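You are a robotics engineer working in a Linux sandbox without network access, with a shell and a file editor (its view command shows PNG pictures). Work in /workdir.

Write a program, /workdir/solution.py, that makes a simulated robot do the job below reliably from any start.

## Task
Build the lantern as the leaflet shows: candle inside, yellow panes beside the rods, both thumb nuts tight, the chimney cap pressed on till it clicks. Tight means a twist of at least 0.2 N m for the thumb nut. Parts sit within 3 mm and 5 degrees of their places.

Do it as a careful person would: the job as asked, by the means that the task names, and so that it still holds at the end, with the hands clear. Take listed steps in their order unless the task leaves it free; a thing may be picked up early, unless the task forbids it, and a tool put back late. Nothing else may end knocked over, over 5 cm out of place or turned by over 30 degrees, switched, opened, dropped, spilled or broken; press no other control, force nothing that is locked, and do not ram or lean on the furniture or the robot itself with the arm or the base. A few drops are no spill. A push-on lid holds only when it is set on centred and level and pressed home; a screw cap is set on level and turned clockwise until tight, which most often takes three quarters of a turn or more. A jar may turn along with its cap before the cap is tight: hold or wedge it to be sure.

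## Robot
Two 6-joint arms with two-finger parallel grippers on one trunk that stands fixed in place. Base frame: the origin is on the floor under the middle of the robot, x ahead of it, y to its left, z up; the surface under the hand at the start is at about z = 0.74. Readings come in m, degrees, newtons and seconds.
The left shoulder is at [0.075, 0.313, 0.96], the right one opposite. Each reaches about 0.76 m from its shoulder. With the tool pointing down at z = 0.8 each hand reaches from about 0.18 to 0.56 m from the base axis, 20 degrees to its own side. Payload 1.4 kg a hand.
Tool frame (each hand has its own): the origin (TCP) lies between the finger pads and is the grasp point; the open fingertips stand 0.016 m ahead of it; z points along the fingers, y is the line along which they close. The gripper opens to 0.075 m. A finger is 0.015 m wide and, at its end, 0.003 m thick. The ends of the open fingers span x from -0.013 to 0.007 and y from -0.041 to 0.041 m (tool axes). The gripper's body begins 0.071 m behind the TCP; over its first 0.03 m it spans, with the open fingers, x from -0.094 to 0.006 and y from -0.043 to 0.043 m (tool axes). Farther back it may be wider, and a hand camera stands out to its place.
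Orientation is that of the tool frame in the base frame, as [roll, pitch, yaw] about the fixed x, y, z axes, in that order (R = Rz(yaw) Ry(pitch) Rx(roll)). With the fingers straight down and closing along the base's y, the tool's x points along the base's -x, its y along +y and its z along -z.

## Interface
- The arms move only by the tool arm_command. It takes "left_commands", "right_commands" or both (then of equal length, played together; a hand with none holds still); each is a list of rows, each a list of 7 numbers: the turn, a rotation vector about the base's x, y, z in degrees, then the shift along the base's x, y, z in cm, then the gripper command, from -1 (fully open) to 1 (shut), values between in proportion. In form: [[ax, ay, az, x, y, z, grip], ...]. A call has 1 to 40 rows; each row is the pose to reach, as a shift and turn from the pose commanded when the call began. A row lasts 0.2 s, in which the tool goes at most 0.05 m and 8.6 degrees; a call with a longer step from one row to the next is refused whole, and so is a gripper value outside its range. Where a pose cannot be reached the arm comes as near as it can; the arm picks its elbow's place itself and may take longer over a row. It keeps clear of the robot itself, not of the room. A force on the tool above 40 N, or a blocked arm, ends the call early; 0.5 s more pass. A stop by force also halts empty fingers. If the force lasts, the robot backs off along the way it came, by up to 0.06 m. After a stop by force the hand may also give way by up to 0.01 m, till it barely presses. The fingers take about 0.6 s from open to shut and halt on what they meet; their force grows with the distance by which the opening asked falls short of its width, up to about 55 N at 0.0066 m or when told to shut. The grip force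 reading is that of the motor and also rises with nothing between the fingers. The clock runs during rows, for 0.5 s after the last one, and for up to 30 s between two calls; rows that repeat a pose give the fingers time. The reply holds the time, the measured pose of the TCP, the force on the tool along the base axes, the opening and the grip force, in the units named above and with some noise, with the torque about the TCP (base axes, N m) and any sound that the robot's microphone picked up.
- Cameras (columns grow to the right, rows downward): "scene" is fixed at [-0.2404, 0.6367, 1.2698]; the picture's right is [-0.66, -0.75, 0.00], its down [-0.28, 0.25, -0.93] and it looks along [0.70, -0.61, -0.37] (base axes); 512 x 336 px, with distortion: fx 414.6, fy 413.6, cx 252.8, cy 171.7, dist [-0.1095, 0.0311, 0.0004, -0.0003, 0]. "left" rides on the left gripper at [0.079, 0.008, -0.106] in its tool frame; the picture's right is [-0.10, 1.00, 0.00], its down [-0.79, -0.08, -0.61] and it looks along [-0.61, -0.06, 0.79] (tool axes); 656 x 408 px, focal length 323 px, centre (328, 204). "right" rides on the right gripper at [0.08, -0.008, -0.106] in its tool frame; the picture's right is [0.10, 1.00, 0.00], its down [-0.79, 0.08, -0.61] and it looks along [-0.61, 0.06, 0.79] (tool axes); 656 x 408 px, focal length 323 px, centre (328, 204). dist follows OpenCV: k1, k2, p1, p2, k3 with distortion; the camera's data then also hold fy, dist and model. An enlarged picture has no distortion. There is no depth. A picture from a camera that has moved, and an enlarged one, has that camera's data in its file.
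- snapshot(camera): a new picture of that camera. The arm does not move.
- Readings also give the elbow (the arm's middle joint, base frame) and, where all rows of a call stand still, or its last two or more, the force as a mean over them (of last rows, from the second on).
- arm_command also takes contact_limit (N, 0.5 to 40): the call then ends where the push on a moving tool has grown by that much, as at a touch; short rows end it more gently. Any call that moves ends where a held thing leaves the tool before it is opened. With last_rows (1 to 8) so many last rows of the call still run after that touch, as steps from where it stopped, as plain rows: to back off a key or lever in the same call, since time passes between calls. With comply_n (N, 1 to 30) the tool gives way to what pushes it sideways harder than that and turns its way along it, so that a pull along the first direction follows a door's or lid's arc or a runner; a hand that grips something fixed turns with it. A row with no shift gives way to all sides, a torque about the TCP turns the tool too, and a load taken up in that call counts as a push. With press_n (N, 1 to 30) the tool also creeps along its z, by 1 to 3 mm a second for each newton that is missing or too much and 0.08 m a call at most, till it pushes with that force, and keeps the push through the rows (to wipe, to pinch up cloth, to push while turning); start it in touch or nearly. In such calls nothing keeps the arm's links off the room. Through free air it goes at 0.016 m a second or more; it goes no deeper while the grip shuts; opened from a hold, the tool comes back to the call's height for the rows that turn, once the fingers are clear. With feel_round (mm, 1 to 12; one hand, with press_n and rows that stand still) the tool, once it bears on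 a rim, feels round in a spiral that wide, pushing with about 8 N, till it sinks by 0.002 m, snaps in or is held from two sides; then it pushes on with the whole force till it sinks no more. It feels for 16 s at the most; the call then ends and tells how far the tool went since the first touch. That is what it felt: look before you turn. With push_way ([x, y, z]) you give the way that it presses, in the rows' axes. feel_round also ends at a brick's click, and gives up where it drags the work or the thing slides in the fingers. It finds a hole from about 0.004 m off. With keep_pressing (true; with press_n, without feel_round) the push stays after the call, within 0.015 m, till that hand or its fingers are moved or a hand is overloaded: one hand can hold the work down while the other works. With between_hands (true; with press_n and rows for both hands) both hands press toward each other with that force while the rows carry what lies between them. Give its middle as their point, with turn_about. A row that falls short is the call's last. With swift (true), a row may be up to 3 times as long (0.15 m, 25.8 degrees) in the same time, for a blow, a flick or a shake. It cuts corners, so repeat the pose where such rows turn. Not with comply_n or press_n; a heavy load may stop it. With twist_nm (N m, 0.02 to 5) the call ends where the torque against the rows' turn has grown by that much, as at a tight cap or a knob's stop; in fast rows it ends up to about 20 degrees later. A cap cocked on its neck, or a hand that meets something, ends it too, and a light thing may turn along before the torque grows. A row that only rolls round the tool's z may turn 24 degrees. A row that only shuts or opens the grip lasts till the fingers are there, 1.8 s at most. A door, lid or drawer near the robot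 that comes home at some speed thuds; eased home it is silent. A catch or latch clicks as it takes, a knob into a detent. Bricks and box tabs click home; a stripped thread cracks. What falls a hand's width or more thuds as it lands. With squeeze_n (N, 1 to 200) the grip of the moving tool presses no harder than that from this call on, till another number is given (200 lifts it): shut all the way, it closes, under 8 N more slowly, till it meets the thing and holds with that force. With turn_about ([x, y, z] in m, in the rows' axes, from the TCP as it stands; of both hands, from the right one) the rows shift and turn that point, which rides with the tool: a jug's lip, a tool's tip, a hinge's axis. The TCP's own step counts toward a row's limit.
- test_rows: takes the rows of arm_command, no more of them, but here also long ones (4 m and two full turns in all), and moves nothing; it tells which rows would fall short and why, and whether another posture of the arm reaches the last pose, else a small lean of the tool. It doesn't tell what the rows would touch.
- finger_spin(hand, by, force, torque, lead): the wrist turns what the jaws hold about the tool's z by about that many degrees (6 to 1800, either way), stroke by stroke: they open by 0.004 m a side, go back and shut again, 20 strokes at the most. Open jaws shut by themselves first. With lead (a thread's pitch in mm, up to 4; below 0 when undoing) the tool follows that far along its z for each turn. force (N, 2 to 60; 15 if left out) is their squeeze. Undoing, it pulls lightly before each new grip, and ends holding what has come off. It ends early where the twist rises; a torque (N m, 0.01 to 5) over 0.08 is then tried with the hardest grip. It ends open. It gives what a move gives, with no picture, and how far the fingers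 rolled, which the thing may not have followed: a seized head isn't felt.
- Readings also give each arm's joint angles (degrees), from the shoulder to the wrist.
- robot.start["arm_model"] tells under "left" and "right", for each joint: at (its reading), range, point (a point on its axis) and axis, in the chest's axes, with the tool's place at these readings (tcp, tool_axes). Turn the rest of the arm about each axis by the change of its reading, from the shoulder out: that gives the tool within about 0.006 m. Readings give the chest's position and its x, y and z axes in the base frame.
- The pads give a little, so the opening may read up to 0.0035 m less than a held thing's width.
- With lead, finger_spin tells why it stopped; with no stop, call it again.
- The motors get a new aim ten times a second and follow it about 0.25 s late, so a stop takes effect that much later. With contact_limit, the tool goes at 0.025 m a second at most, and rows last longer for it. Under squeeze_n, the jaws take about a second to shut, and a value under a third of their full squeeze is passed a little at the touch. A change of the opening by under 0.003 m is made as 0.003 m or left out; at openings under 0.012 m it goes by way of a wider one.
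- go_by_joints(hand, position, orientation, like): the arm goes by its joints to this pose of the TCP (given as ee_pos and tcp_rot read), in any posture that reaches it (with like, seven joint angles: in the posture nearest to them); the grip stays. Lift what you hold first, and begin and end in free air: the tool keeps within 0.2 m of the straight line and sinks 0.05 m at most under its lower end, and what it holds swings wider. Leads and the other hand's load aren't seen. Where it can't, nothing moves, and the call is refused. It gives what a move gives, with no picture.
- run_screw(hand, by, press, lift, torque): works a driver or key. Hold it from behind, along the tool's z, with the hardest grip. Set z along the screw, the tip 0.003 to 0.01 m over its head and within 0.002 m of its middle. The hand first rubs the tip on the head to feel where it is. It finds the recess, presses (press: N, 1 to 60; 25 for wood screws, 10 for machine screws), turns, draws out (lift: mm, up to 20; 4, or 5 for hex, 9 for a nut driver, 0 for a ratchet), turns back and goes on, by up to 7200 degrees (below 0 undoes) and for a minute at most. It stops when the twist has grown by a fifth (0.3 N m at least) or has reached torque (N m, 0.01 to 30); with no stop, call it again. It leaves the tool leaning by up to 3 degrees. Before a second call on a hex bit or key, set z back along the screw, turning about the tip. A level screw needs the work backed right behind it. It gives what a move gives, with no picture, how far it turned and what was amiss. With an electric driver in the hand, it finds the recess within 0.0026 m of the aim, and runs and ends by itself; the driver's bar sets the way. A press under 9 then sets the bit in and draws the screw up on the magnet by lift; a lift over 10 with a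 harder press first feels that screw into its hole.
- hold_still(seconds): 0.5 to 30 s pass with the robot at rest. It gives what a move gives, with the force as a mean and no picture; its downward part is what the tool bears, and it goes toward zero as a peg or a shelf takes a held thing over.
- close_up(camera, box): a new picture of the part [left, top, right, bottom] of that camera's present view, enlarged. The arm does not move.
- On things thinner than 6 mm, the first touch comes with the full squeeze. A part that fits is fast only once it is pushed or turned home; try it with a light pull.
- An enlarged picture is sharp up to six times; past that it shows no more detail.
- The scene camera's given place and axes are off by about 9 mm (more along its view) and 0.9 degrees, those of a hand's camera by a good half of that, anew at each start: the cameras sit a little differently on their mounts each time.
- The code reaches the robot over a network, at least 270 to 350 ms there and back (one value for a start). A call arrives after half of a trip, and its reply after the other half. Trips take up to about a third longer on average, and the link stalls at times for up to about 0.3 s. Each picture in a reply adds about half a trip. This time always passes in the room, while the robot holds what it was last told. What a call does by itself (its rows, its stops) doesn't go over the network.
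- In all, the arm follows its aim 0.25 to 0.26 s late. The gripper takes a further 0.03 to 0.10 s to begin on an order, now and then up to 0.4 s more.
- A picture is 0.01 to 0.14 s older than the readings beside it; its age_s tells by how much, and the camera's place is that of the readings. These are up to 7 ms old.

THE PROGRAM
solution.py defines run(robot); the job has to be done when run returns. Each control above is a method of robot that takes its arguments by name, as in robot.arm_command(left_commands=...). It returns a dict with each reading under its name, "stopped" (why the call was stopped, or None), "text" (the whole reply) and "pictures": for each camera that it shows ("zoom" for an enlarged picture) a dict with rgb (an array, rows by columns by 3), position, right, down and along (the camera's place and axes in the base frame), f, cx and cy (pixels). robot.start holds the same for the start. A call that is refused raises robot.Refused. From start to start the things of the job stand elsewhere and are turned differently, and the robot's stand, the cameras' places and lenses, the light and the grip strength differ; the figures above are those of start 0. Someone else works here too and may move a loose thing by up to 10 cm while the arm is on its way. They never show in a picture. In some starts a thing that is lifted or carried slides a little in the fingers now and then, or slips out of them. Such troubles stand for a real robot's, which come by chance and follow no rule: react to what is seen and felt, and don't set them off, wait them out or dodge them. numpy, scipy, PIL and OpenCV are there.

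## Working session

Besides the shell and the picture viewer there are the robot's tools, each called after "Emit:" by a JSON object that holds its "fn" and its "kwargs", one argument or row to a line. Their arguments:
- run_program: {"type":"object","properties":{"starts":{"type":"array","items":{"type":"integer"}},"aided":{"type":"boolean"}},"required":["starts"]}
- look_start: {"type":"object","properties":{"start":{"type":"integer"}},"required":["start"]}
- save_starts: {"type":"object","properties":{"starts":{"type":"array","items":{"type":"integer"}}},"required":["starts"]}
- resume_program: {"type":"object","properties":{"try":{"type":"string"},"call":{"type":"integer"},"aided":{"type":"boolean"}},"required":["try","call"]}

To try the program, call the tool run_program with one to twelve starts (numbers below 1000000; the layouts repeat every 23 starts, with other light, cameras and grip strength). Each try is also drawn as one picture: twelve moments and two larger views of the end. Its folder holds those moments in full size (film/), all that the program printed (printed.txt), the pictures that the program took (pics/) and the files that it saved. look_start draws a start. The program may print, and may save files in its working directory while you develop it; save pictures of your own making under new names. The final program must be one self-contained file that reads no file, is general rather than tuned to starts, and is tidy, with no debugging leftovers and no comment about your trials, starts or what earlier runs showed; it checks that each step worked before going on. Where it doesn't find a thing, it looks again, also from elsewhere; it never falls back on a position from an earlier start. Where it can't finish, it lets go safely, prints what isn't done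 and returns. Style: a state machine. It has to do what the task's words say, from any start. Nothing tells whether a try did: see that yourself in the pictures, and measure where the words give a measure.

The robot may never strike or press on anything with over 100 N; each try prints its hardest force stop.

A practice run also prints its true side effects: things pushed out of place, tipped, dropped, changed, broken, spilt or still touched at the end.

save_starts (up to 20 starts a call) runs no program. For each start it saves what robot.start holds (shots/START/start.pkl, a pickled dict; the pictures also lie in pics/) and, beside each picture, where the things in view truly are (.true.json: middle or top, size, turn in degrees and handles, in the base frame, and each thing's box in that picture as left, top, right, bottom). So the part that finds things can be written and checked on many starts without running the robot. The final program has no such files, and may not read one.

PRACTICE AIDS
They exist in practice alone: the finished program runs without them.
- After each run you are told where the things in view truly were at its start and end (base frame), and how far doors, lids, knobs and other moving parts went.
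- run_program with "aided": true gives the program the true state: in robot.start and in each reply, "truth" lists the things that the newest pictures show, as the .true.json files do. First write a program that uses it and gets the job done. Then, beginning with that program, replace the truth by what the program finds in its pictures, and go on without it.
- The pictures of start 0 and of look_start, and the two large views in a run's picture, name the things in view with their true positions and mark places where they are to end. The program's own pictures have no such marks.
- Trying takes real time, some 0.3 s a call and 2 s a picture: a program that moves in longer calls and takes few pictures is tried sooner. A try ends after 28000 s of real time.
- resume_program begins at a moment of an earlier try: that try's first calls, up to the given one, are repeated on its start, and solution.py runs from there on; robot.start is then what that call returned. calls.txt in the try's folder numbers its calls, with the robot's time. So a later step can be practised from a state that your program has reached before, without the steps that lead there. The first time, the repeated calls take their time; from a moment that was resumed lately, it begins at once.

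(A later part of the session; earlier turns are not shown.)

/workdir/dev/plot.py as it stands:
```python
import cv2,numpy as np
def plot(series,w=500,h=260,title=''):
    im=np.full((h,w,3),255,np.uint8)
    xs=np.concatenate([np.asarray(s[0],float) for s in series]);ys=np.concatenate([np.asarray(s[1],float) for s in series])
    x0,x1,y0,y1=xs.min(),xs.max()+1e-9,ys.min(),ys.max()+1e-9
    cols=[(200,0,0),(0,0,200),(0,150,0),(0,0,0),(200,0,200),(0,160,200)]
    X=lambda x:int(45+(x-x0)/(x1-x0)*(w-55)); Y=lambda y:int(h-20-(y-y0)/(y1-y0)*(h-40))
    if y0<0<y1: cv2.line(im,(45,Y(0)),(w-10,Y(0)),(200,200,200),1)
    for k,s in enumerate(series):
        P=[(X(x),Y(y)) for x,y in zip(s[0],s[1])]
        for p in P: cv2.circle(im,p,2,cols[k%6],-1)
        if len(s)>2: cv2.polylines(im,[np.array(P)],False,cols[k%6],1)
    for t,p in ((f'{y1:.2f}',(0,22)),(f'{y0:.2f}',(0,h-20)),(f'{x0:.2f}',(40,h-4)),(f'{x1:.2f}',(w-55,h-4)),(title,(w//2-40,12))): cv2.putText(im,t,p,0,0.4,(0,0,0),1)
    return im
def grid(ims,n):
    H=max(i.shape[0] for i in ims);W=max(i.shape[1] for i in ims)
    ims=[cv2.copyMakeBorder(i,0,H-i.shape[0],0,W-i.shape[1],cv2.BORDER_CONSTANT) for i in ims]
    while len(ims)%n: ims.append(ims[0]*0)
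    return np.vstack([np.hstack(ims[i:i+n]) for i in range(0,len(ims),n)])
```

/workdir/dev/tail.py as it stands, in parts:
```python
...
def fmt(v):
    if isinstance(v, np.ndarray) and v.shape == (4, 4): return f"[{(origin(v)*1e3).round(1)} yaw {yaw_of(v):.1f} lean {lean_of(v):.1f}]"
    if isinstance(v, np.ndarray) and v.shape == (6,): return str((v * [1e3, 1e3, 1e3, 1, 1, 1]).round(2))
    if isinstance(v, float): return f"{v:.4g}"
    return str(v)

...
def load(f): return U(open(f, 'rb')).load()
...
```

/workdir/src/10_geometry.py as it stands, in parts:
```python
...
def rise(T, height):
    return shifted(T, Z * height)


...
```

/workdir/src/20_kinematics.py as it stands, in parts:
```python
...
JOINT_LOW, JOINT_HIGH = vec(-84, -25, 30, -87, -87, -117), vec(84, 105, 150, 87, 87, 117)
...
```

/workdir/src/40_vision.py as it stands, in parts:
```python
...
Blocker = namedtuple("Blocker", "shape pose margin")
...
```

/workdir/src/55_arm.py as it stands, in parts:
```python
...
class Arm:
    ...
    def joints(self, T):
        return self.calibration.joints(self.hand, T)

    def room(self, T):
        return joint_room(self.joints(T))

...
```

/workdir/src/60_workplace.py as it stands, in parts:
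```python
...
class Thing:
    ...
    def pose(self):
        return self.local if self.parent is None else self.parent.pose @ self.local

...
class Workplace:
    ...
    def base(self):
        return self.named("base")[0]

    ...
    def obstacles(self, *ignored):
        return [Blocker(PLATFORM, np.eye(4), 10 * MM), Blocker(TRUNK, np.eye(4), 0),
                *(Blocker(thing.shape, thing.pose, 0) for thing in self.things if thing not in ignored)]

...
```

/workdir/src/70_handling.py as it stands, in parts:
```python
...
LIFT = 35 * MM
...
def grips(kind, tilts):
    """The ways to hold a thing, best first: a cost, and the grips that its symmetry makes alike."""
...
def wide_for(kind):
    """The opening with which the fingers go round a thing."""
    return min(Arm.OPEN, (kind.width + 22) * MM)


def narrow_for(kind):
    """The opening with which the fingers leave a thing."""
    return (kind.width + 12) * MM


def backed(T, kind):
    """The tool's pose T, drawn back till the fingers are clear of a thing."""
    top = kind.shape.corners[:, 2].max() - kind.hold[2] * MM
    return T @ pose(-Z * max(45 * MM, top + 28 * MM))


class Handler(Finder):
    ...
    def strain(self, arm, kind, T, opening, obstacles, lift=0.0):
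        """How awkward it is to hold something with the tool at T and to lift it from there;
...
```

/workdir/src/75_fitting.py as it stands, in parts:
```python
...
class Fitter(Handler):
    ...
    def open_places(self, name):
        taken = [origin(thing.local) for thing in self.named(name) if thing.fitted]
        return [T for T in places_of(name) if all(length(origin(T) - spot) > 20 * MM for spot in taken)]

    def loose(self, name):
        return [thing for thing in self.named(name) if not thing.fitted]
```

Emit:
{"fn": "run_program", "kwargs": {
  "starts": [159,151,141,155],
  "aided": true
}}

```text
start 159: the program ran to its end; ended at 2232 s after 934 calls; force stops 0; side effects: none; picture: runs/034_start159/film.png
truly, at the start (base frame, m): lantern base middle [0.507, -0.042, 0.813], turned -92.0 degrees; grooved post middle [0.593, 0.136, 0.812], turned -95.0 degrees; grooved post middle [0.547, 0.141, 0.812], turned -95.0 degrees; grooved post middle [0.501, 0.145, 0.812], turned -95.0 degrees; grooved post middle [0.456, 0.149, 0.812], turned -95.0 degrees; red glass pane middle [0.601, 0.242, 0.802], turned -95.0 degrees; red glass pane middle [0.555, 0.246, 0.802], turned -95.0 degrees; yellow glass pane middle [0.513, 0.25, 0.802], turned -95.0 degrees; yellow glass pane middle [0.467, 0.254, 0.802], turned -95.0 degrees; pillar candle middle [0.454, -0.162, 0.769], turned -14.0 degrees; lantern roof middle [0.64, -0.3, 0.781], turned 5.0 degrees; thumb nut middle [0.442, -0.278, 0.752], turned 0.0 degrees; thumb nut middle [0.485, -0.337, 0.757], turned 90.0 degrees; chimney cap middle [0.484, -0.436, 0.757], turned 40.0 degrees; teal t-shirt middle [0.503, 0.489, 0.772], its own corners (two of the hem, then the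 upper outer ends) [[0.424, 0.485, 0.741], [0.496, 0.493, 0.741], [0.552, 0.391, 0.741], [0.448, 0.566, 0.741]], the middle of its top edge [0.587, 0.466, 0.745], 20% lying open; square parts board middle [0.56, -0.31, 0.745], turned -90.0 degrees
truly, at the end (base frame, m): lantern base middle [0.28, -0.023, 0.813], turned -94.0 degrees; grooved post middle [0.233, 0.03, 0.808], turned 176.0 degrees; grooved post middle [0.333, 0.023, 0.808], turned 176.0 degrees; grooved post middle [0.226, -0.07, 0.808], turned 176.0 degrees; grooved post middle [0.326, -0.077, 0.808], turned 176.0 degrees; red glass pane middle [0.23, -0.02, 0.816], turned -94.0 degrees; red glass pane middle [0.329, -0.027, 0.816], turned -94.0 degrees; yellow glass pane middle [0.283, 0.027, 0.816], turned -4.0 degrees; yellow glass pane middle [0.276, -0.073, 0.816], turned -4.0 degrees; pillar candle middle [0.279, -0.024, 0.794], turned 16.0 degrees; lantern roof middle [0.28, -0.022, 0.901], turned 86.0 degrees; thumb nut middle [0.275, -0.103, 0.882], turned 28.0 degrees; thumb nut middle [0.285, 0.057, 0.882], turned -76.0 degrees; chimney cap middle [0.291, -0.273, 0.752], turned 151.0 degrees; pane stand middle [0.533, 0.208, 0.757], turned -95.0 degrees; teal t-shirt middle [0.503, 0.489, 0.772], its own corners (two of the hem, then the upper outer ends) [[0.424, 0.485, 0.741], [0.496, 0.493, 0.741], [0.552, 0.391, 0.741], [0.448, 0.566, 0.741]], the middle of its top edge [0.587, 0.466, 0.745], 20% lying open

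start 151: the program ran to its end; ended at 1547 s after 620 calls; force stops 0; side effects: none; picture: runs/034_start151/film.png
truly, at the start (base frame, m): lantern base middle [0.468, -0.032, 0.813], turned -92.0 degrees; grooved post middle [0.607, 0.132, 0.812], turned -98.0 degrees; grooved post middle [0.561, 0.138, 0.812], turned -98.0 degrees; grooved post middle [0.516, 0.145, 0.812], turned -98.0 degrees; grooved post middle [0.47, 0.151, 0.812], turned -98.0 degrees; red glass pane middle [0.62, 0.237, 0.802], turned -98.0 degrees; red glass pane middle [0.574, 0.244, 0.802], turned -98.0 degrees; yellow glass pane middle [0.532, 0.249, 0.802], turned -98.0 degrees; yellow glass pane middle [0.486, 0.256, 0.802], turned -98.0 degrees; pillar candle middle [0.504, -0.177, 0.77], turned 95.0 degrees; lantern roof middle [0.628, -0.333, 0.781], turned -73.0 degrees; thumb nut middle [0.441, -0.283, 0.749], turned -89.0 degrees; thumb nut middle [0.485, -0.337, 0.757], turned 90.0 degrees; chimney cap middle [0.467, -0.403, 0.762], turned 92.0 degrees; teal t-shirt middle [0.503, 0.489, 0.772], its own corners (two of the hem, then the upper outer ends) [[0.424, 0.485, 0.741], [0.496, 0.493, 0.741], [0.552, 0.391, 0.741], [0.448, 0.566, 0.741]], the middle of its top edge [0.587, 0.467, 0.745], 20% lying open; square parts board middle [0.56, -0.31, 0.745], turned -90.0 degrees
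truly, at the end (base frame, m): lantern base middle [0.285, -0.025, 0.813], turned -90.0 degrees; grooved post middle [0.235, 0.025, 0.808], turned 180.0 degrees; grooved post middle [0.335, 0.025, 0.808], turned -179.0 degrees; grooved post middle [0.235, -0.075, 0.808], turned -179.0 degrees; grooved post middle [0.335, -0.075, 0.808], turned -180.0 degrees; red glass pane middle [0.234, -0.026, 0.816], turned 90.0 degrees; red glass pane middle [0.335, -0.025, 0.816], turned 90.0 degrees; yellow glass pane middle [0.284, 0.025, 0.816], turned -180.0 degrees; yellow glass pane middle [0.285, -0.075, 0.816], turned -180.0 degrees; pillar candle middle [0.285, -0.025, 0.794], turned 111.0 degrees; lantern roof middle [0.286, -0.024, 0.901], turned -90.0 degrees; thumb nut middle [0.285, -0.105, 0.882], turned -61.0 degrees; thumb nut middle [0.284, 0.055, 0.882], turned 74.0 degrees; chimney cap middle [0.286, -0.024, 0.936], turned 119.0 degrees; teal t-shirt middle [0.503, 0.489, 0.772], its own corners (two of the hem, then the upper outer ends) [[0.424, 0.485, 0.741], [0.496, 0.493, 0.741], [0.552, 0.391, 0.741], [0.448, 0.566, 0.741]], the middle of its top edge [0.587, 0.467, 0.745], 20% lying open; square parts board middle [0.56, -0.31, 0.745], turned -90.0 degrees

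start 141: the program ran to its end; ended at 2056 s after 756 calls; force stops 0; side effects: lamp nut is still touched; picture: runs/034_start141/film.png
truly, at the start (base frame, m): lantern base middle [0.466, 0.041, 0.813], turned -108.0 degrees; grooved post middle [0.62, 0.25, 0.812], turned -91.0 degrees; grooved post middle [0.574, 0.25, 0.812], turned -91.0 degrees; grooved post middle [0.528, 0.251, 0.812], turned -91.0 degrees; grooved post middle [0.482, 0.251, 0.812], turned -91.0 degrees; red glass pane middle [0.619, 0.356, 0.802], turned -91.0 degrees; red glass pane middle [0.573, 0.356, 0.802], turned -91.0 degrees; yellow glass pane middle [0.53, 0.357, 0.802], turned -91.0 degrees; yellow glass pane middle [0.484, 0.357, 0.802], turned -91.0 degrees; pillar candle middle [0.525, -0.171, 0.78], turned 169.0 degrees; lantern roof middle [0.644, -0.244, 0.781], turned 98.0 degrees; thumb nut middle [0.419, -0.192, 0.747], turned 139.0 degrees; thumb nut middle [0.477, -0.231, 0.757], turned 92.0 degrees; chimney cap middle [0.489, -0.341, 0.752], turned -132.0 degrees; teal t-shirt middle [0.503, 0.589, 0.772], its own corners (two of the hem, then the upper outer ends) [[0.424, 0.585, 0.741], [0.496, 0.593, 0.741], [0.552, 0.491, 0.741], [0.448, 0.666, 0.741]], the middle of its top edge [0.587, 0.567, 0.745], 20% lying open; square parts board middle [0.551, -0.202, 0.745], turned -88.0 degrees
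truly, at the end (base frame, m): lantern base middle [0.277, -0.018, 0.813], turned -103.0 degrees; grooved post middle [0.239, 0.042, 0.808], turned -103.0 degrees; grooved post middle [0.217, -0.055, 0.808], turned 167.0 degrees; grooved post middle [0.337, 0.019, 0.808], turned -103.0 degrees; grooved post middle [0.314, -0.078, 0.808], turned -103.0 degrees; red glass pane middle [0.228, -0.006, 0.816], turned 77.0 degrees; red glass pane middle [0.325, -0.03, 0.816], turned 77.0 degrees; yellow glass pane middle [0.288, 0.03, 0.816], turned 167.0 degrees; yellow glass pane middle [0.265, -0.067, 0.816], turned 167.0 degrees; pillar candle middle [0.277, -0.017, 0.794], turned -145.0 degrees; lantern roof middle [0.276, -0.018, 0.901], turned 77.0 degrees; thumb nut middle [0.295, 0.06, 0.882], turned 54.0 degrees; thumb nut middle [0.256, -0.094, 0.894], turned 114.0 degrees; chimney cap middle [0.489, -0.341, 0.752], turned -132.0 degrees; square parts board middle [0.551, -0.202, 0.745], turned -88.0 degrees

start 155: the program ran to its end; ended at 1609 s after 644 calls; force stops 0; side effects: none; picture: runs/034_start155/film.png
truly, at the start (base frame, m): lantern base middle [0.465, 0.146, 0.813], turned -78.0 degrees; grooved post middle [0.6, 0.362, 0.812], turned -82.0 degrees; grooved post middle [0.555, 0.356, 0.812], turned -82.0 degrees; grooved post middle [0.509, 0.349, 0.812], turned -82.0 degrees; grooved post middle [0.464, 0.343, 0.812], turned -82.0 degrees; red glass pane middle [0.584, 0.467, 0.802], turned -82.0 degrees; red glass pane middle [0.539, 0.461, 0.802], turned -82.0 degrees; yellow glass pane middle [0.496, 0.455, 0.802], turned -82.0 degrees; yellow glass pane middle [0.451, 0.448, 0.802], turned -82.0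 degrees; pillar candle middle [0.421, -0.011, 0.77], turned -145.0 degrees; lantern roof middle [0.655, -0.128, 0.781], turned -174.0 degrees; thumb nut middle [0.498, -0.069, 0.757], turned 115.0 degrees; thumb nut middle [0.485, -0.137, 0.757], turned 90.0 degrees; chimney cap middle [0.419, -0.204, 0.752], turned 144.0 degrees; striped cloth middle [0.477, -0.415, 0.761], its own corners [[0.583, -0.401, 0.753], [0.55, -0.493, 0.741], [0.472, -0.466, 0.788], [0.414, -0.319, 0.741]], 25% lying open; teal t-shirt middle [0.503, 0.689, 0.772], its own corners (two of the hem, then the upper outer ends) [[0.424, 0.685, 0.741], [0.496, 0.693, 0.741], [0.552, 0.591, 0.741], [0.448, 0.766, 0.741]], the middle of its top edge [0.587, 0.667, 0.745], 20% lying open
truly, at the end (base frame, m): lantern base middle [0.289, -0.02, 0.813], turned -77.0 degrees; grooved post middle [0.229, 0.017, 0.808], turned -167.0 degrees; grooved post middle [0.326, 0.041, 0.808], turned -166.0 degrees; grooved post middle [0.252, -0.08, 0.808], turned -167.0 degrees; grooved post middle [0.349, -0.057, 0.808], turned -167.0 degrees; red glass pane middle [0.241, -0.032, 0.816], turned 104.0 degrees; red glass pane middle [0.338, -0.009, 0.816], turned 103.0 degrees; yellow glass pane middle [0.278, 0.029, 0.816], turned -167.0 degrees; yellow glass pane middle [0.301, -0.069, 0.816], turned -167.0 degrees; pillar candle middle [0.289, -0.019, 0.794], turned -162.0 degrees; lantern roof middle [0.289, -0.019, 0.901], turned -76.0 degrees; thumb nut middle [0.308, -0.098, 0.882], turned -174.0 degrees; thumb nut middle [0.271, 0.058, 0.882], turned 58.0 degrees; chimney cap middle [0.289, -0.019, 0.936], turned 90.0 degrees; striped cloth middle [0.477, -0.415, 0.761], its own corners [[0.583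, -0.401, 0.753], [0.55, -0.493, 0.741], [0.472, -0.466, 0.788], [0.414, -0.319, 0.741]], 25% lying open; pane stand middle [0.524, 0.42, 0.757], turned -81.0 degrees
```

```bash
cd /workdir; for s in 159 151 141 155; do echo == $s; grep 'TROUBLE\|END' runs/034_start$s/trace.txt | cut -c1-200; done
```

```text
== 159
365 t883 TROUBLE fetch stopped in row 5 (right hand): the held thing left the tool; the commanded pose is now the measured one
934 t2231 END
== 151
620 t1546 END
== 141
532 t1291 TROUBLE insert the nut does not go home
575 t1438 TROUBLE insert the nut does not go home
618 t1591 TROUBLE insert the nut does not go home
663 t1736 TROUBLE insert the nut does not go home
709 t1902 TROUBLE insert the nut does not go home
756 t2055 TROUBLE insert the nut does not go home
756 t2055 END
== 155
594 t1473 TROUBLE fetch the cap is not where it was
644 t1609 END
```

```bash
cd /workdir; grep -v 'anchor' runs/034_start141/trace.txt | awk '$1>=440 && $1<=580' | cut -c1-200 | grep -v ' step \| stroke '
```

```text
475 t1099/1586/139 ===== find 
481 t1124/1621/156 ===== find 
485 t1141 seen_at nut share 0.96 n 251 [[300.1  59.2 873.7] yaw 76.7 lean 0.4] [-0.48 -1.16 -0.29 -0.15 -0.37 -0.  ] 0.8878
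485 t1141/1637/158 ===== choose 
485 t1141/1637/159 ===== fetch nut
487 t1150 refresh nut share 0.92 n 142 [[ 483.6 -233.6  749.6] yaw -0.1 lean 0.0] [-0.78 -2.06 -0.19  0.02 -0.03 -0.06]
488 t1155 at grasp [ 0.37  0.63 -0.66 -0.15 -0.08  0.07]
490 t1157 shut 0.0241 [ 0.62  0.4   1.72 -0.04  0.22 -0.02]
491 t1160/1653/159 ===== insert 
495 t1177 observe nut share 1.00 n 37 [[262.1 -95.4 898. ] yaw 31.8 lean 0.7] [ 0.19 -0.15  0.94  0.02  0.03  0.  ] vs truth [ 1.8 -1.   0.5] tilt 0 
496 t1189 poised [-0.2167 -0.6616 -1.195 ]
497 t1191 lowered [-0.214   0.3196 11.5751] [0.15, -0.3, -1.83, 2.44, -0.17, -0.13]
499 t1191 observe nut share 1.00 n 35 [[262.1 -95.1 885.9] yaw 31.8 lean 0.3] [ 0.45 -0.04  0.13 -0.   -0.02  0.  ] vs truth [ 1.9 -0.6 -0.6] tilt 1 
501 t1205 poised [ 0.0902  0.2975 -0.828 ]
502 t1207 lowered [-0.837   0.2626 11.8466] [0.18, -0.82, -1.29, 2.01, -0.09, -0.05]
504 t1207 observe nut share 1.00 n 35 [[261.4 -95.8 886.1] yaw 31.9 lean 0.0] [-0.15  0.01  0.14  0.01  0.12 -0.  ] vs truth [ 2.2 -1.2 -0.4] tilt 1 
506 t1220 poised [-0.1059  0.555   0.1087]
507 t1222 lowered [ 0.0777 -0.5853 11.8911] [-0.1, -0.64, -1.5, 2.21, -0.0, 0.04]
509 t1222 observe nut share 1.00 n 35 [[261.2 -95.6 886.1] yaw 31.8 lean 0.1] [-0.3   0.75  0.05 -0.07  0.02 -0.  ] vs truth [ 2.  -0.9 -0.3] tilt 1 
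511 t1234 poised [ 0.1779 -0.4966 -0.2719]
512 t1236 lowered [-0.8526 -0.0901 12.1256] [0.11, -0.66, -1.52, 2.32, -0.04, -0.02]
514 t1236 observe nut share 1.00 n 34 [[262.1 -96.6 885.9] yaw 31.8 lean 0.1] [ 0.52 -0.89 -0.09  0.12 -0.07  0.  ] vs truth [ 2.1 -0.9 -0.5] tilt 1 
516 t1248 poised [ 0.512  -0.2049 -0.0726]
517 t1250 lowered [-0.0804 -0.1093 11.8789] [-0.03, -0.51, -1.65, 2.32, 0.08, 0.3]
519 t1250 observe nut share 1.00 n 35 [[261.1 -95.7 886.2] yaw 32.0 lean 0.3] [-0.44  0.6   0.32 -0.07  0.11 -0.  ] vs truth [ 2.1 -0.9 -0.2] tilt 1 
521 t1261 poised [-0.0932  0.0462 -0.2644]
522 t1263 lowered [-0.1295  0.4779 12.1832] [0.13, -0.8, -1.4, 2.0, -0.12, -0.03]
524 t1263 observe nut share 1.00 n 35 [[261.8 -95.8 886.1] yaw 31.8 lean 0.3] [ 0.26 -0.55 -0.13  0.08  0.01  0.  ] vs truth [ 1.8 -1.1 -0.3] tilt 1 
526 t1275 poised [-0.2876  0.2906  0.2051]
527 t1277 lowered [-0.0419  0.6255 12.3908] [0.1, -0.78, -1.48, 2.06, -0.02, 0.1]
529 t1277 observe nut share 1.00 n 35 [[261.3 -95.  886.3] yaw 31.9 lean 0.2] [-0.19  0.23  0.15 -0.11  0.11 -0.  ] vs truth [ 2.3 -1.3 -0.1] tilt 1 
531 t1289 poised [-0.3933 -0.4077  0.2699]
532 t1291 lowered [-0.3572  0.0194 12.325 ] [0.07, -0.88, -1.34, 2.05, -0.07, -0.06]
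532 t1291 TROUBLE insert the nut does not go home
532 t1291/1954/224 ===== recover 
533 t1292/1956/224 ===== find 
533 t1292/1956/224 ===== insert 
537 t1304 observe nut share 1.00 n 37 [[261.9 -95.2 896.9] yaw 31.7 lean 0.3] [ 0.12  0.2  -0.25  0.03 -0.14  0.  ] vs truth [ 2.  -1.6  0.4] tilt 1 
538 t1314 poised [ 0.5724 -0.3525 -0.167 ]
539 t1316 lowered [-0.3201 -0.2497 12.0955] [0.08, -0.72, -1.46, 2.19, -0.12, 0.1]
541 t1316 observe nut share 1.00 n 35 [[261.6 -96.3 885.9] yaw 31.9 lean 0.2] [ 0.19 -0.1   0.03  0.06 -0.2   0.  ] vs truth [ 2.6 -0.7 -0.6] tilt 1 
543 t1327 poised [-0.3995  0.2416 -0.5408]
544 t1329 lowered [ 0.0412 -0.2753 12.2956] [-0.02, -0.85, -1.36, 2.06, -0.07, -0.01]
546 t1329 observe nut share 1.00 n 34 [[261.2 -95.5 886. ] yaw 31.9 lean 0.1] [-0.17  0.36  0.08 -0.04  0.14 -0.  ] vs truth [ 2.2 -0.9 -0.5] tilt 1 
548 t1343 poised [-0.0163  0.3353 -1.0992]
549 t1345 lowered [-0.2302  0.2018 12.1799] [0.07, -0.46, -1.77, 2.44, -0.06, -0.09]
551 t1345 observe nut share 1.00 n 34 [[261.8 -95.6 886. ] yaw 31.8 lean 0.2] [-0.   -0.43 -0.09  0.03  0.09 -0.  ] vs truth [ 2.9 -1.2 -0.4] tilt 1 
553 t1361 poised [-0.5724  0.1694 -0.0212]
554 t1363 lowered [-0.3532  0.0243 11.8568] [0.04, -0.68, -1.45, 2.13, 0.0, 0.06]
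556 t1363 observe nut share 1.00 n 34 [[261.4 -95.3 886.1] yaw 31.8 lean 0.1] [ 0.04  0.2   0.06 -0.01  0.03 -0.  ] vs truth [ 2.4 -0.9 -0.3] tilt 1 
558 t1379 poised [-0.2785 -0.0288  0.6737]
559 t1381 lowered [-0.0995 -0.295  11.9322] [0.0, -0.66, -1.49, 2.19, -0.08, 0.0]
561 t1381 observe nut share 1.00 n 34 [[261.6 -95.8 886.2] yaw 31.7 lean 0.0] [ 0.03  0.15 -0.01 -0.01  0.02 -0.  ] vs truth [ 2.7 -1.3 -0.3] tilt 1 
563 t1397 poised [-0.098   0.0959  0.0439]
564 t1399 lowered [ 0.2195  0.0734 12.0507] [0.04, -0.63, -1.56, 2.17, -0.16, -0.11]
566 t1399 observe nut share 1.00 n 34 [[262.  -95.5 886.1] yaw 31.7 lean 0.1] [ 0.07  0.09  0.02  0.    0.   -0.  ] vs truth [ 2.  -1.  -0.3] tilt 1 
568 t1415 poised [ 0.3722 -0.0077  0.3317]
569 t1417 lowered [ 0.2761  0.131  12.1399] [-0.05, -0.42, -1.83, 2.43, 0.04, 0.09]
571 t1417 observe nut share 1.00 n 34 [[261.9 -95.6 886.1] yaw 31.8 lean 0.1] [-0.23 -0.13 -0.07  0.01 -0.   -0.  ] vs truth [ 2.  -1.1 -0.4] tilt 1 
573 t1433 poised [-0.4249 -0.6153  0.281 ]
574 t1436 poised [-0.009  -0.4926  0.1106]
575 t1438 lowered [ 0.8057  0.0936 12.0194] [-0.11, -0.52, -1.7, 2.21, -0.03, -0.05]
575 t1438 TROUBLE insert the nut does not go home
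575 t1438/2313/303 ===== recover 
576 t1440/2316/303 ===== find 
576 t1440/2316/303 ===== insert 
580 t1455 observe nut share 1.00 n 36 [[262.5 -95.3 897.5] yaw 31.6 lean 0.1] [ 0.45 -0.    0.04 -0.02  0.04 -0.  ] vs truth [ 2.6 -0.7  0.1] tilt 1 
```

```bash
cd /workdir; grep -v 'anchor' runs/034_start159/trace.txt | awk '$1>=600' | cut -c1-200 | grep -v ' step \| stroke ' | head -90
```

```text
601 t1387 shut 0.025 [-0.14 -0.18 -0.35  0.1  -0.17  0.04]
602 t1389/1894/188 ===== insert 
606 t1406 observe nut share 0.99 n 49 [[ 282.5 -103.4  899.9] yaw -138.5 lean 1.7] [ 1.12 -0.04  0.25 -0.08  1.52 -0.  ] vs truth [ 0.6 -1.1  0.5] tilt 3 
607 t1411 poised [ 0.2679 -0.4668 -0.4169]
608 t1413 lowered [ 0.8855 -1.1803  6.5084] [-0.13, -0.27, -0.68, 0.97, -0.23, 0.06]
610 t1413 observe nut share 1.00 n 46 [[ 282.2 -101.   880.2] yaw -138.4 lean 0.2] [-0.08 -0.52 -0.05 -0.03  0.05  0.  ] vs truth [ 0.5 -0.6 -0.3] tilt 0 
610 t1413/1936/200 ===== tighten 
704 t1626/2314/203 ===== find 
709 t1650/2346/216 ===== find 
713 t1658 seen_at nut share 0.97 n 256 [[ 282.3 -101.1  873.8] yaw 86.4 lean 0.2] [-0.7  -0.69 -0.22  0.2   0.04 -0.01] 0.9116
713 t1658/2356/219 ===== choose 
713 t1658/2356/219 ===== regrip cap
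715 t1672 refresh cap share 0.99 n 151 [[ 494.7 -429.6  744.4] yaw -91.6 lean 19.6] [ 0.55  1.77  1.08 -0.14 -0.16  0.01]
716 t1677 at grasp [-0.75 -0.55  0.56  0.06 -0.19  0.08]
718 t1680 shut 0.0328 [-0.16  0.1  -0.43  0.16 -0.08  0.09]
724 t1697/2399/226 ===== choose 
724 t1697/2400/226 ===== regrip cap
726 t1707 refresh cap share 0.96 n 139 [[ 299.3 -270.1  740.1] yaw 15.0 lean 0.1] [0.65 0.3  0.14 0.12 0.03 0.01]
727 t1711 at grasp [-0.01  0.62 -0.66  0.12  0.08 -0.08]
729 t1714 shut 0.0329 [-0.11  0.51 -0.68  0.12  0.08 -0.08]
735 t1726/2432/232 ===== choose 
735 t1726/2432/232 ===== regrip cap
737 t1735 refresh cap share 0.96 n 138 [[ 296.3 -270.7  740. ] yaw 15.0 lean 0.1] [-2.68  0.26  0.03  0.11  0.09 -0.03]
738 t1740 at grasp [ 0.15  0.49 -0.41  0.05  0.13  0.06]
740 t1743 shut 0.0329 [ 0.04 -0.12 -0.5   0.15 -0.07  0.07]
746 t1755/2466/239 ===== choose 
746 t1755/2467/239 ===== regrip cap
748 t1763 refresh cap share 0.96 n 139 [[ 296.  -270.3  740. ] yaw 15.0 lean 0.2] [-2.71  0.12 -0.03  0.14  0.1  -0.03]
749 t1768 at grasp [ 0.81 -0.21  0.31  0.08  0.01  0.07]
751 t1770 shut 0.0329 [0.35 0.02 0.04 0.17 0.01 0.07]
757 t1782/2500/245 ===== choose 
757 t1782/2501/246 ===== regrip cap
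759 t1791 refresh cap share 0.95 n 138 [[ 296.1 -270.4  739.9] yaw 14.9 lean 0.2] [-3.51 -0.5  -0.05  0.1   0.19 -0.05]
760 t1796 at grasp [-0.36 -0.51 -0.48 -0.07 -0.16  0.05]
762 t1800 shut 0.0329 [-0.33  0.06 -0.6   0.05 -0.26 -0.05]
768 t1812/2535/251 ===== choose 
768 t1812/2536/252 ===== regrip cap
770 t1820 refresh cap share 0.96 n 138 [[ 294.9 -271.1  739.9] yaw 15.0 lean 0.3] [-3.53  0.03 -0.1   0.19  0.16 -0.05]
771 t1825 at grasp [ 0.37 -0.63  0.06  0.14 -0.07  0.07]
773 t1829 shut 0.0329 [-0.68  0.01 -0.36  0.15 -0.17 -0.03]
779 t1841/2571/257 ===== choose 
779 t1841/2571/258 ===== regrip cap
781 t1850 refresh cap share 0.96 n 138 [[ 298.1 -270.1  740.1] yaw 15.0 lean 0.1] [-1.59 -0.6   0.07  0.1   0.12 -0.03]
782 t1854 at grasp [-0.19  0.67  0.27 -0.07  0.11  0.06]
784 t1857 shut 0.0329 [-0.4   0.24  0.24 -0.06  0.11  0.07]
790 t1870/2602/263 ===== choose 
790 t1870/2603/264 ===== regrip cap
792 t1879 refresh cap share 0.97 n 138 [[ 296.  -271.6  740. ] yaw 15.0 lean 0.2] [-3.47 -0.15 -0.03  0.08  0.18 -0.05]
793 t1884 at grasp [-0.25  0.22 -0.39  0.02  0.14  0.04]
795 t1886 shut 0.0329 [ 0.2   0.54 -0.24 -0.1  -0.16 -0.24]
801 t1898/2636/270 ===== choose 
801 t1898/2637/271 ===== regrip cap
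803 t1906 refresh cap share 0.98 n 138 [[ 296.7 -270.8  739.9] yaw 15.0 lean 0.2] [-2.75  0.34 -0.11  0.12  0.19 -0.03]
804 t1911 at grasp [-0.06 -0.54 -0.01  0.1  -0.08 -0.13]
806 t1914 shut 0.0329 [-0.16 -0.22 -0.07  0.14 -0.17  0.07]
812 t1926/2667/276 ===== choose 
812 t1926/2668/276 ===== regrip cap
814 t1933 refresh cap share 0.97 n 138 [[ 296.2 -270.1  740. ] yaw 15.0 lean 0.2] [-2.5  -0.04 -0.02  0.15  0.15 -0.03]
815 t1938 at grasp [ 0.16 -0.01 -0.56  0.05  0.06  0.17]
817 t1940 shut 0.0329 [ 0.49  0.52 -0.1  -0.    0.06 -0.03]
823 t1952/2697/281 ===== choose 
823 t1952/2697/281 ===== regrip cap
825 t1960 refresh cap share 0.97 n 138 [[ 296.6 -270.1  740. ] yaw 15.0 lean 0.2] [-2.15  0.27 -0.03  0.1   0.13 -0.02]
826 t1965 at grasp [ 0.07  0.54 -0.77  0.07 -0.11 -0.13]
828 t1967 shut 0.0329 [ 0.05 -0.04 -0.14 -0.07 -0.01  0.07]
834 t1979/2727/286 ===== choose 
834 t1979/2728/286 ===== regrip cap
836 t1987 refresh cap share 0.96 n 138 [[ 296.6 -270.2  739.9] yaw 15.0 lean 0.2] [-2.72  0.44 -0.07  0.07  0.16 -0.03]
837 t1991 at grasp [ 0.23 -0.46 -0.09  0.    0.07  0.06]
839 t1994 shut 0.0329 [ 0.13 -0.36 -0.11  0.    0.07  0.06]
845 t2006/2756/290 ===== choose 
845 t2006/2756/291 ===== regrip cap
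847 t2014 refresh cap share 0.96 n 137 [[ 296.8 -270.3  740.1] yaw 15.0 lean 0.2] [-2.32 -0.31  0.05  0.04  0.19 -0.03]
848 t2019 at grasp [ 0.11  0.38  0.11 -0.09  0.05 -0.15]
850 t2023 shut 0.0329 [-0.09  0.26  0.07 -0.11  0.05 -0.05]
856 t2034/2785/296 ===== choose 
856 t2034/2786/296 ===== regrip cap
858 t2042 refresh cap share 0.96 n 139 [[ 296.  -270.6  739.9] yaw 15.0 lean 0.2] [-2.69  0.02 -0.06  0.11  0.17 -0.03]
859 t2047 at grasp [ 0.58  0.03  0.21 -0.06  0.14  0.06]
861 t2050 shut 0.0329 [ 0.5  -0.07  0.1   0.02  0.15  0.16]
867 t2063/2815/301 ===== choose 
867 t2063/2815/302 ===== regrip cap
869 t2070 refresh cap share 0.97 n 139 [[ 295.9 -270.9  740. ] yaw 15.0 lean 0.2] [-3.32  0.29 -0.04  0.07  0.2  -0.04]
870 t2075 at grasp [ 0.21 -0.02 -0.2   0.02 -0.07 -0.05]
872 t2078 shut 0.0329 [ 0.17 -0.02 -0.52  0.02 -0.07 -0.05]
878 t2090/2843/306 ===== choose 
878 t2090/2844/307 ===== regrip cap
880 t2098 refresh cap share 0.97 n 139 [[ 295.8 -269.9  739.9] yaw 15.0 lean 0.2] [-3.04  0.37 -0.05  0.03  0.22 -0.03]
881 t2103 at grasp [ 0.41  0.35 -0.24  0.03  0.03  0.04]
883 t2106 shut 0.0329 [ 0.33  0.25 -0.36  0.03  0.03  0.04]
```

```bash
cd /workdir/dev; cat > p1.py <<'E'
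from base import *
j=load('/workdir/runs/034_start159/ck/724.pkl')
print('base',fmt(j.base.pose))
th=j.loose('cap')[0]; kind=th.kind
place=j.open_places('cap')[0]
target=j.base.pose@place
there=[*j.obstacles(th),Blocker(th.shape,target,0)]
for a in j.arms:
  for cost,alike in grips(kind,(0,))[:1]:
    print(a.hand,len(alike))
    for G in alike[::2]:
        T=target@G
        print('  ',round(j.strain(a,kind,th.pose@G,wide_for(kind),j.obstacles(),LIFT),1),round(j.strain(a,kind,T,narrow_for(kind),there,.027),1),[round(a.room(P),1) for P in (T,rise(T,.027),backed(T,kind))],a.joints(backed(T,kind)).round(0))
print(JOINT_LOW,JOINT_HIGH)
E
python3 p1.py; cat ../src/20_kinematics.py; cd ..; ls runs/034_start141/dbg | grep '^49[0-9]\|^50[0-4]'
```

```text
base [[286.7 -20.4 740. ] yaw 86.4 lean 0.0]
left 24
   inf inf [-20.0, -20.0, -20.0] [-48.  21.  78.  85.  -2. 137.]
   inf inf [-53.2, -53.2, -53.1] [-51.  19.  82.  84.  -2. 170.]
   inf inf [-39.2, -39.2, -39.2] [ -55.   19.   81.   84.   -2. -156.]
   inf inf [-6.3, -6.4, -6.4] [ -58.   22.   76.   86.   -2. -123.]
   inf inf [9.4, 3.3, -1.0] [-59.  28.  69.  88.  -2. -92.]
   inf inf [6.5, 0.2, -4.4] [-59.  34.  59.  91.  -2. -63.]
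   inf inf [3.6, -3.1, -8.2] [-57.  40.  49.  95.  -2. -35.]
   inf inf [1.9, -5.1, -10.6] [-54.  43.  43.  98.  -2.  -7.]
   inf inf [2.2, -4.7, -10.1] [-51.  42.  45.  97.  -2.  20.]
   inf inf [4.5, -2.2, -7.1] [-48.  38.  52.  94.  -2.  47.]
   inf inf [7.5, 1.2, -3.3] [-47.  32.  62.  90.  -2.  75.]
   inf inf [10.2, 4.1, -0.1] [-47.  26.  71.  87.  -2. 105.]
right 24
   4.1 inf [6.9, 0.7, -3.7] [53. 31. 64. 91. -1. 34.]
   4.3 inf [8.9, 2.8, -1.4] [55. 26. 71. 88. -1. 62.]
   4.8 inf [11.1, 5.0, 0.9] [56. 21. 78. 86. -1. 91.]
   5.8 inf [-4.7, -4.8, -4.8] [ 55.  16.  85.  84.  -1. 122.]
   inf inf [-37.6, -37.6, -37.7] [ 52.  12.  90.  83.  -1. 155.]
   inf inf [-54.5, -54.4, -54.4] [  48.   12.   91.   83.   -1. -171.]
   inf inf [-20.9, -20.9, -20.8] [  44.   14.   88.   84.   -1. -138.]
   inf inf [11.1, 6.0, 1.9] [  42.   18.   82.   85.   -1. -106.]
   6.6 inf [10.1, 4.0, -0.2] [ 42.  24.  75.  87.  -1. -76.]
   5.2 inf [7.9, 1.8, -2.6] [ 44.  29.  67.  90.  -1. -47.]
   4.4 inf [6.3, -0.0, -4.5] [ 47.  32.  62.  92.  -1. -20.]
   4.1 inf [5.9, -0.4, -5.0] [50. 33. 60. 92. -1.  7.]
[ -84.  -25.   30.  -87.  -87. -117.] [ 84. 105. 150.  87.  87. 117.]
# ---------------------------------------------------------------- arm kinematics

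ROOTS = {"left": vec(0.06, 0.3, 0.96), "right": vec(0.06, -0.3, 0.96)}
SHOULDER_OUT, UPPER_ARM, FOREARM, WRIST_DROP = 0.02, 0.264, vec(0.245, 0, 0.06), 0.0739
WRIST_TO_TCP = vec(0.044, 0, 0.1663)
FINGERS_DOWN = np.diag([-1.0, 1.0, -1.0])
JOINT_LOW, JOINT_HIGH = vec(-84, -25, 30, -87, -87, -117), vec(84, 105, 150, 87, 87, 117)
JOINT_STRIDE = vec(3.5, 3.5, 4, 5, 6, 7)
JOINT_SPRING = np.radians(vec(80, 80, 80, 20, 10, 10))


def tool_axes(yaw, tilt=0.0):
    """Fingers down with the camera behind them, then tipped forward and turned to a heading."""
    return turn(Z * yaw) @ turn(-Y * tilt) @ FINGERS_DOWN


def chain(hand, q):
    """The tool's pose, and a point on and the direction of each joint's axis."""
    plane = turn(Z * q[0])
    shoulder = ROOTS[hand] + plane[:, 0] * SHOULDER_OUT
    elbow = shoulder + toward(q[0], 90 - q[1]) * UPPER_ARM
    wrist = elbow + plane @ turn(Y * (q[1] + q[2] - 90)) @ FOREARM
    pitched = plane @ turn(Y * (q[1] + q[2] + q[3] - 180))
    centre = wrist - pitched[:, 2] * WRIST_DROP
    rolled = pitched @ turn(X * q[4])
    R = rolled @ turn(Z * q[5]) @ FINGERS_DOWN
    points = np.array([ROOTS[hand], shoulder, elbow, wrist, centre, centre])
    axes = np.array([Z, plane[:, 1], plane[:, 1], plane[:, 1], pitched[:, 0], rolled[:, 2]])
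    return pose(centre + R @ WRIST_TO_TCP, R), points, axes


def forward(hand, q):
    return chain(hand, q)[0]


def backward(hand, T):
    """Joint angles for a pose of the tool; out of reach, the elbow comes out straight."""
    centre = T[:3, 3] - T[:3, :3] @ WRIST_TO_TCP - ROOTS[hand]
    bearing = heading(centre)
    M = turn(-Z * bearing) @ T[:3, :3] @ FINGERS_DOWN
    pitch = math.atan2(M[0, 2], M[2, 2])
    out = math.hypot(centre[0], centre[1]) - SHOULDER_OUT + WRIST_DROP * math.sin(pitch)
    up = centre[2] + WRIST_DROP * math.cos(pitch)
    fore = math.hypot(FOREARM[0], FOREARM[2])
    cosine = (out ** 2 + up ** 2 - UPPER_ARM ** 2 - fore ** 2) / (2 * UPPER_ARM * fore)
    bend = math.acos(max(-1, min(1, cosine)))
    lift = math.atan2(out, up) - math.atan2(fore * math.sin(bend), UPPER_ARM + fore * math.cos(bend))
    elbow = bend + math.atan2(FOREARM[2], FOREARM[0])
    rest = (lift, elbow, pitch + math.pi - lift - elbow,
            math.asin(max(-1, min(1, -M[1, 2]))), math.atan2(M[1, 0], M[1, 1]))
    return np.r_[bearing, np.degrees(rest)]


def joint_room(q):
    """How far the joints are from their nearest limit."""
    return float(np.minimum(q - JOINT_LOW, JOINT_HIGH - q).min())


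def limbs(hand, q):
    """Points along the forearm, the wrist and the gripper's body."""
    T, points, _ = chain(hand, q)
    knots = np.vstack([points[2:5], apply(T, (-0.044, 0, -0.08))])
    return np.linspace(knots[:-1], knots[1:], 7).reshape(-1, 3)


def joint_torques(hand, q, force, at):
    """What a force, acting at a point given in the tool's frame, puts on the joints."""
    T, points, axes = chain(hand, q)
    return (np.cross(apply(T, at) - points, force) * axes).sum(1)
494_anchor.pkl
495_anchor.pkl
495_observe_nut.pkl
498_anchor.pkl
499_anchor.pkl
499_observe_nut.pkl
503_anchor.pkl
504_anchor.pkl
504_observe_nut.pkl
```

```bash
cd /workdir; cat dev/v.py; python3 dev/v.py 034_start141 2 1 495_observe 499_observe
```

```text
"""v.py RUN ncols scale pattern... : draws saved fits"""
from base import *
ims=[]
for run in sys.argv[1].split(','):
  for d in sorted(glob.glob(f'/workdir/runs/{run}')):
    for pat in sys.argv[4:]:
        for f in sorted(glob.glob(f'{d}/dbg/*{pat}*.pkl')):
            label,ps,shape,fit,more,tr=load(f)
            for p in ps:
                items=[(shape,fit.pose)] if fit else []
                ims.append(draw(p,items,float(sys.argv[3]),txt=d.split('start')[-1]+' '+os.path.basename(f)[:-4]+(f' {fit.share:.2f}' if fit else '')))
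show(ims,int(sys.argv[2]))
```

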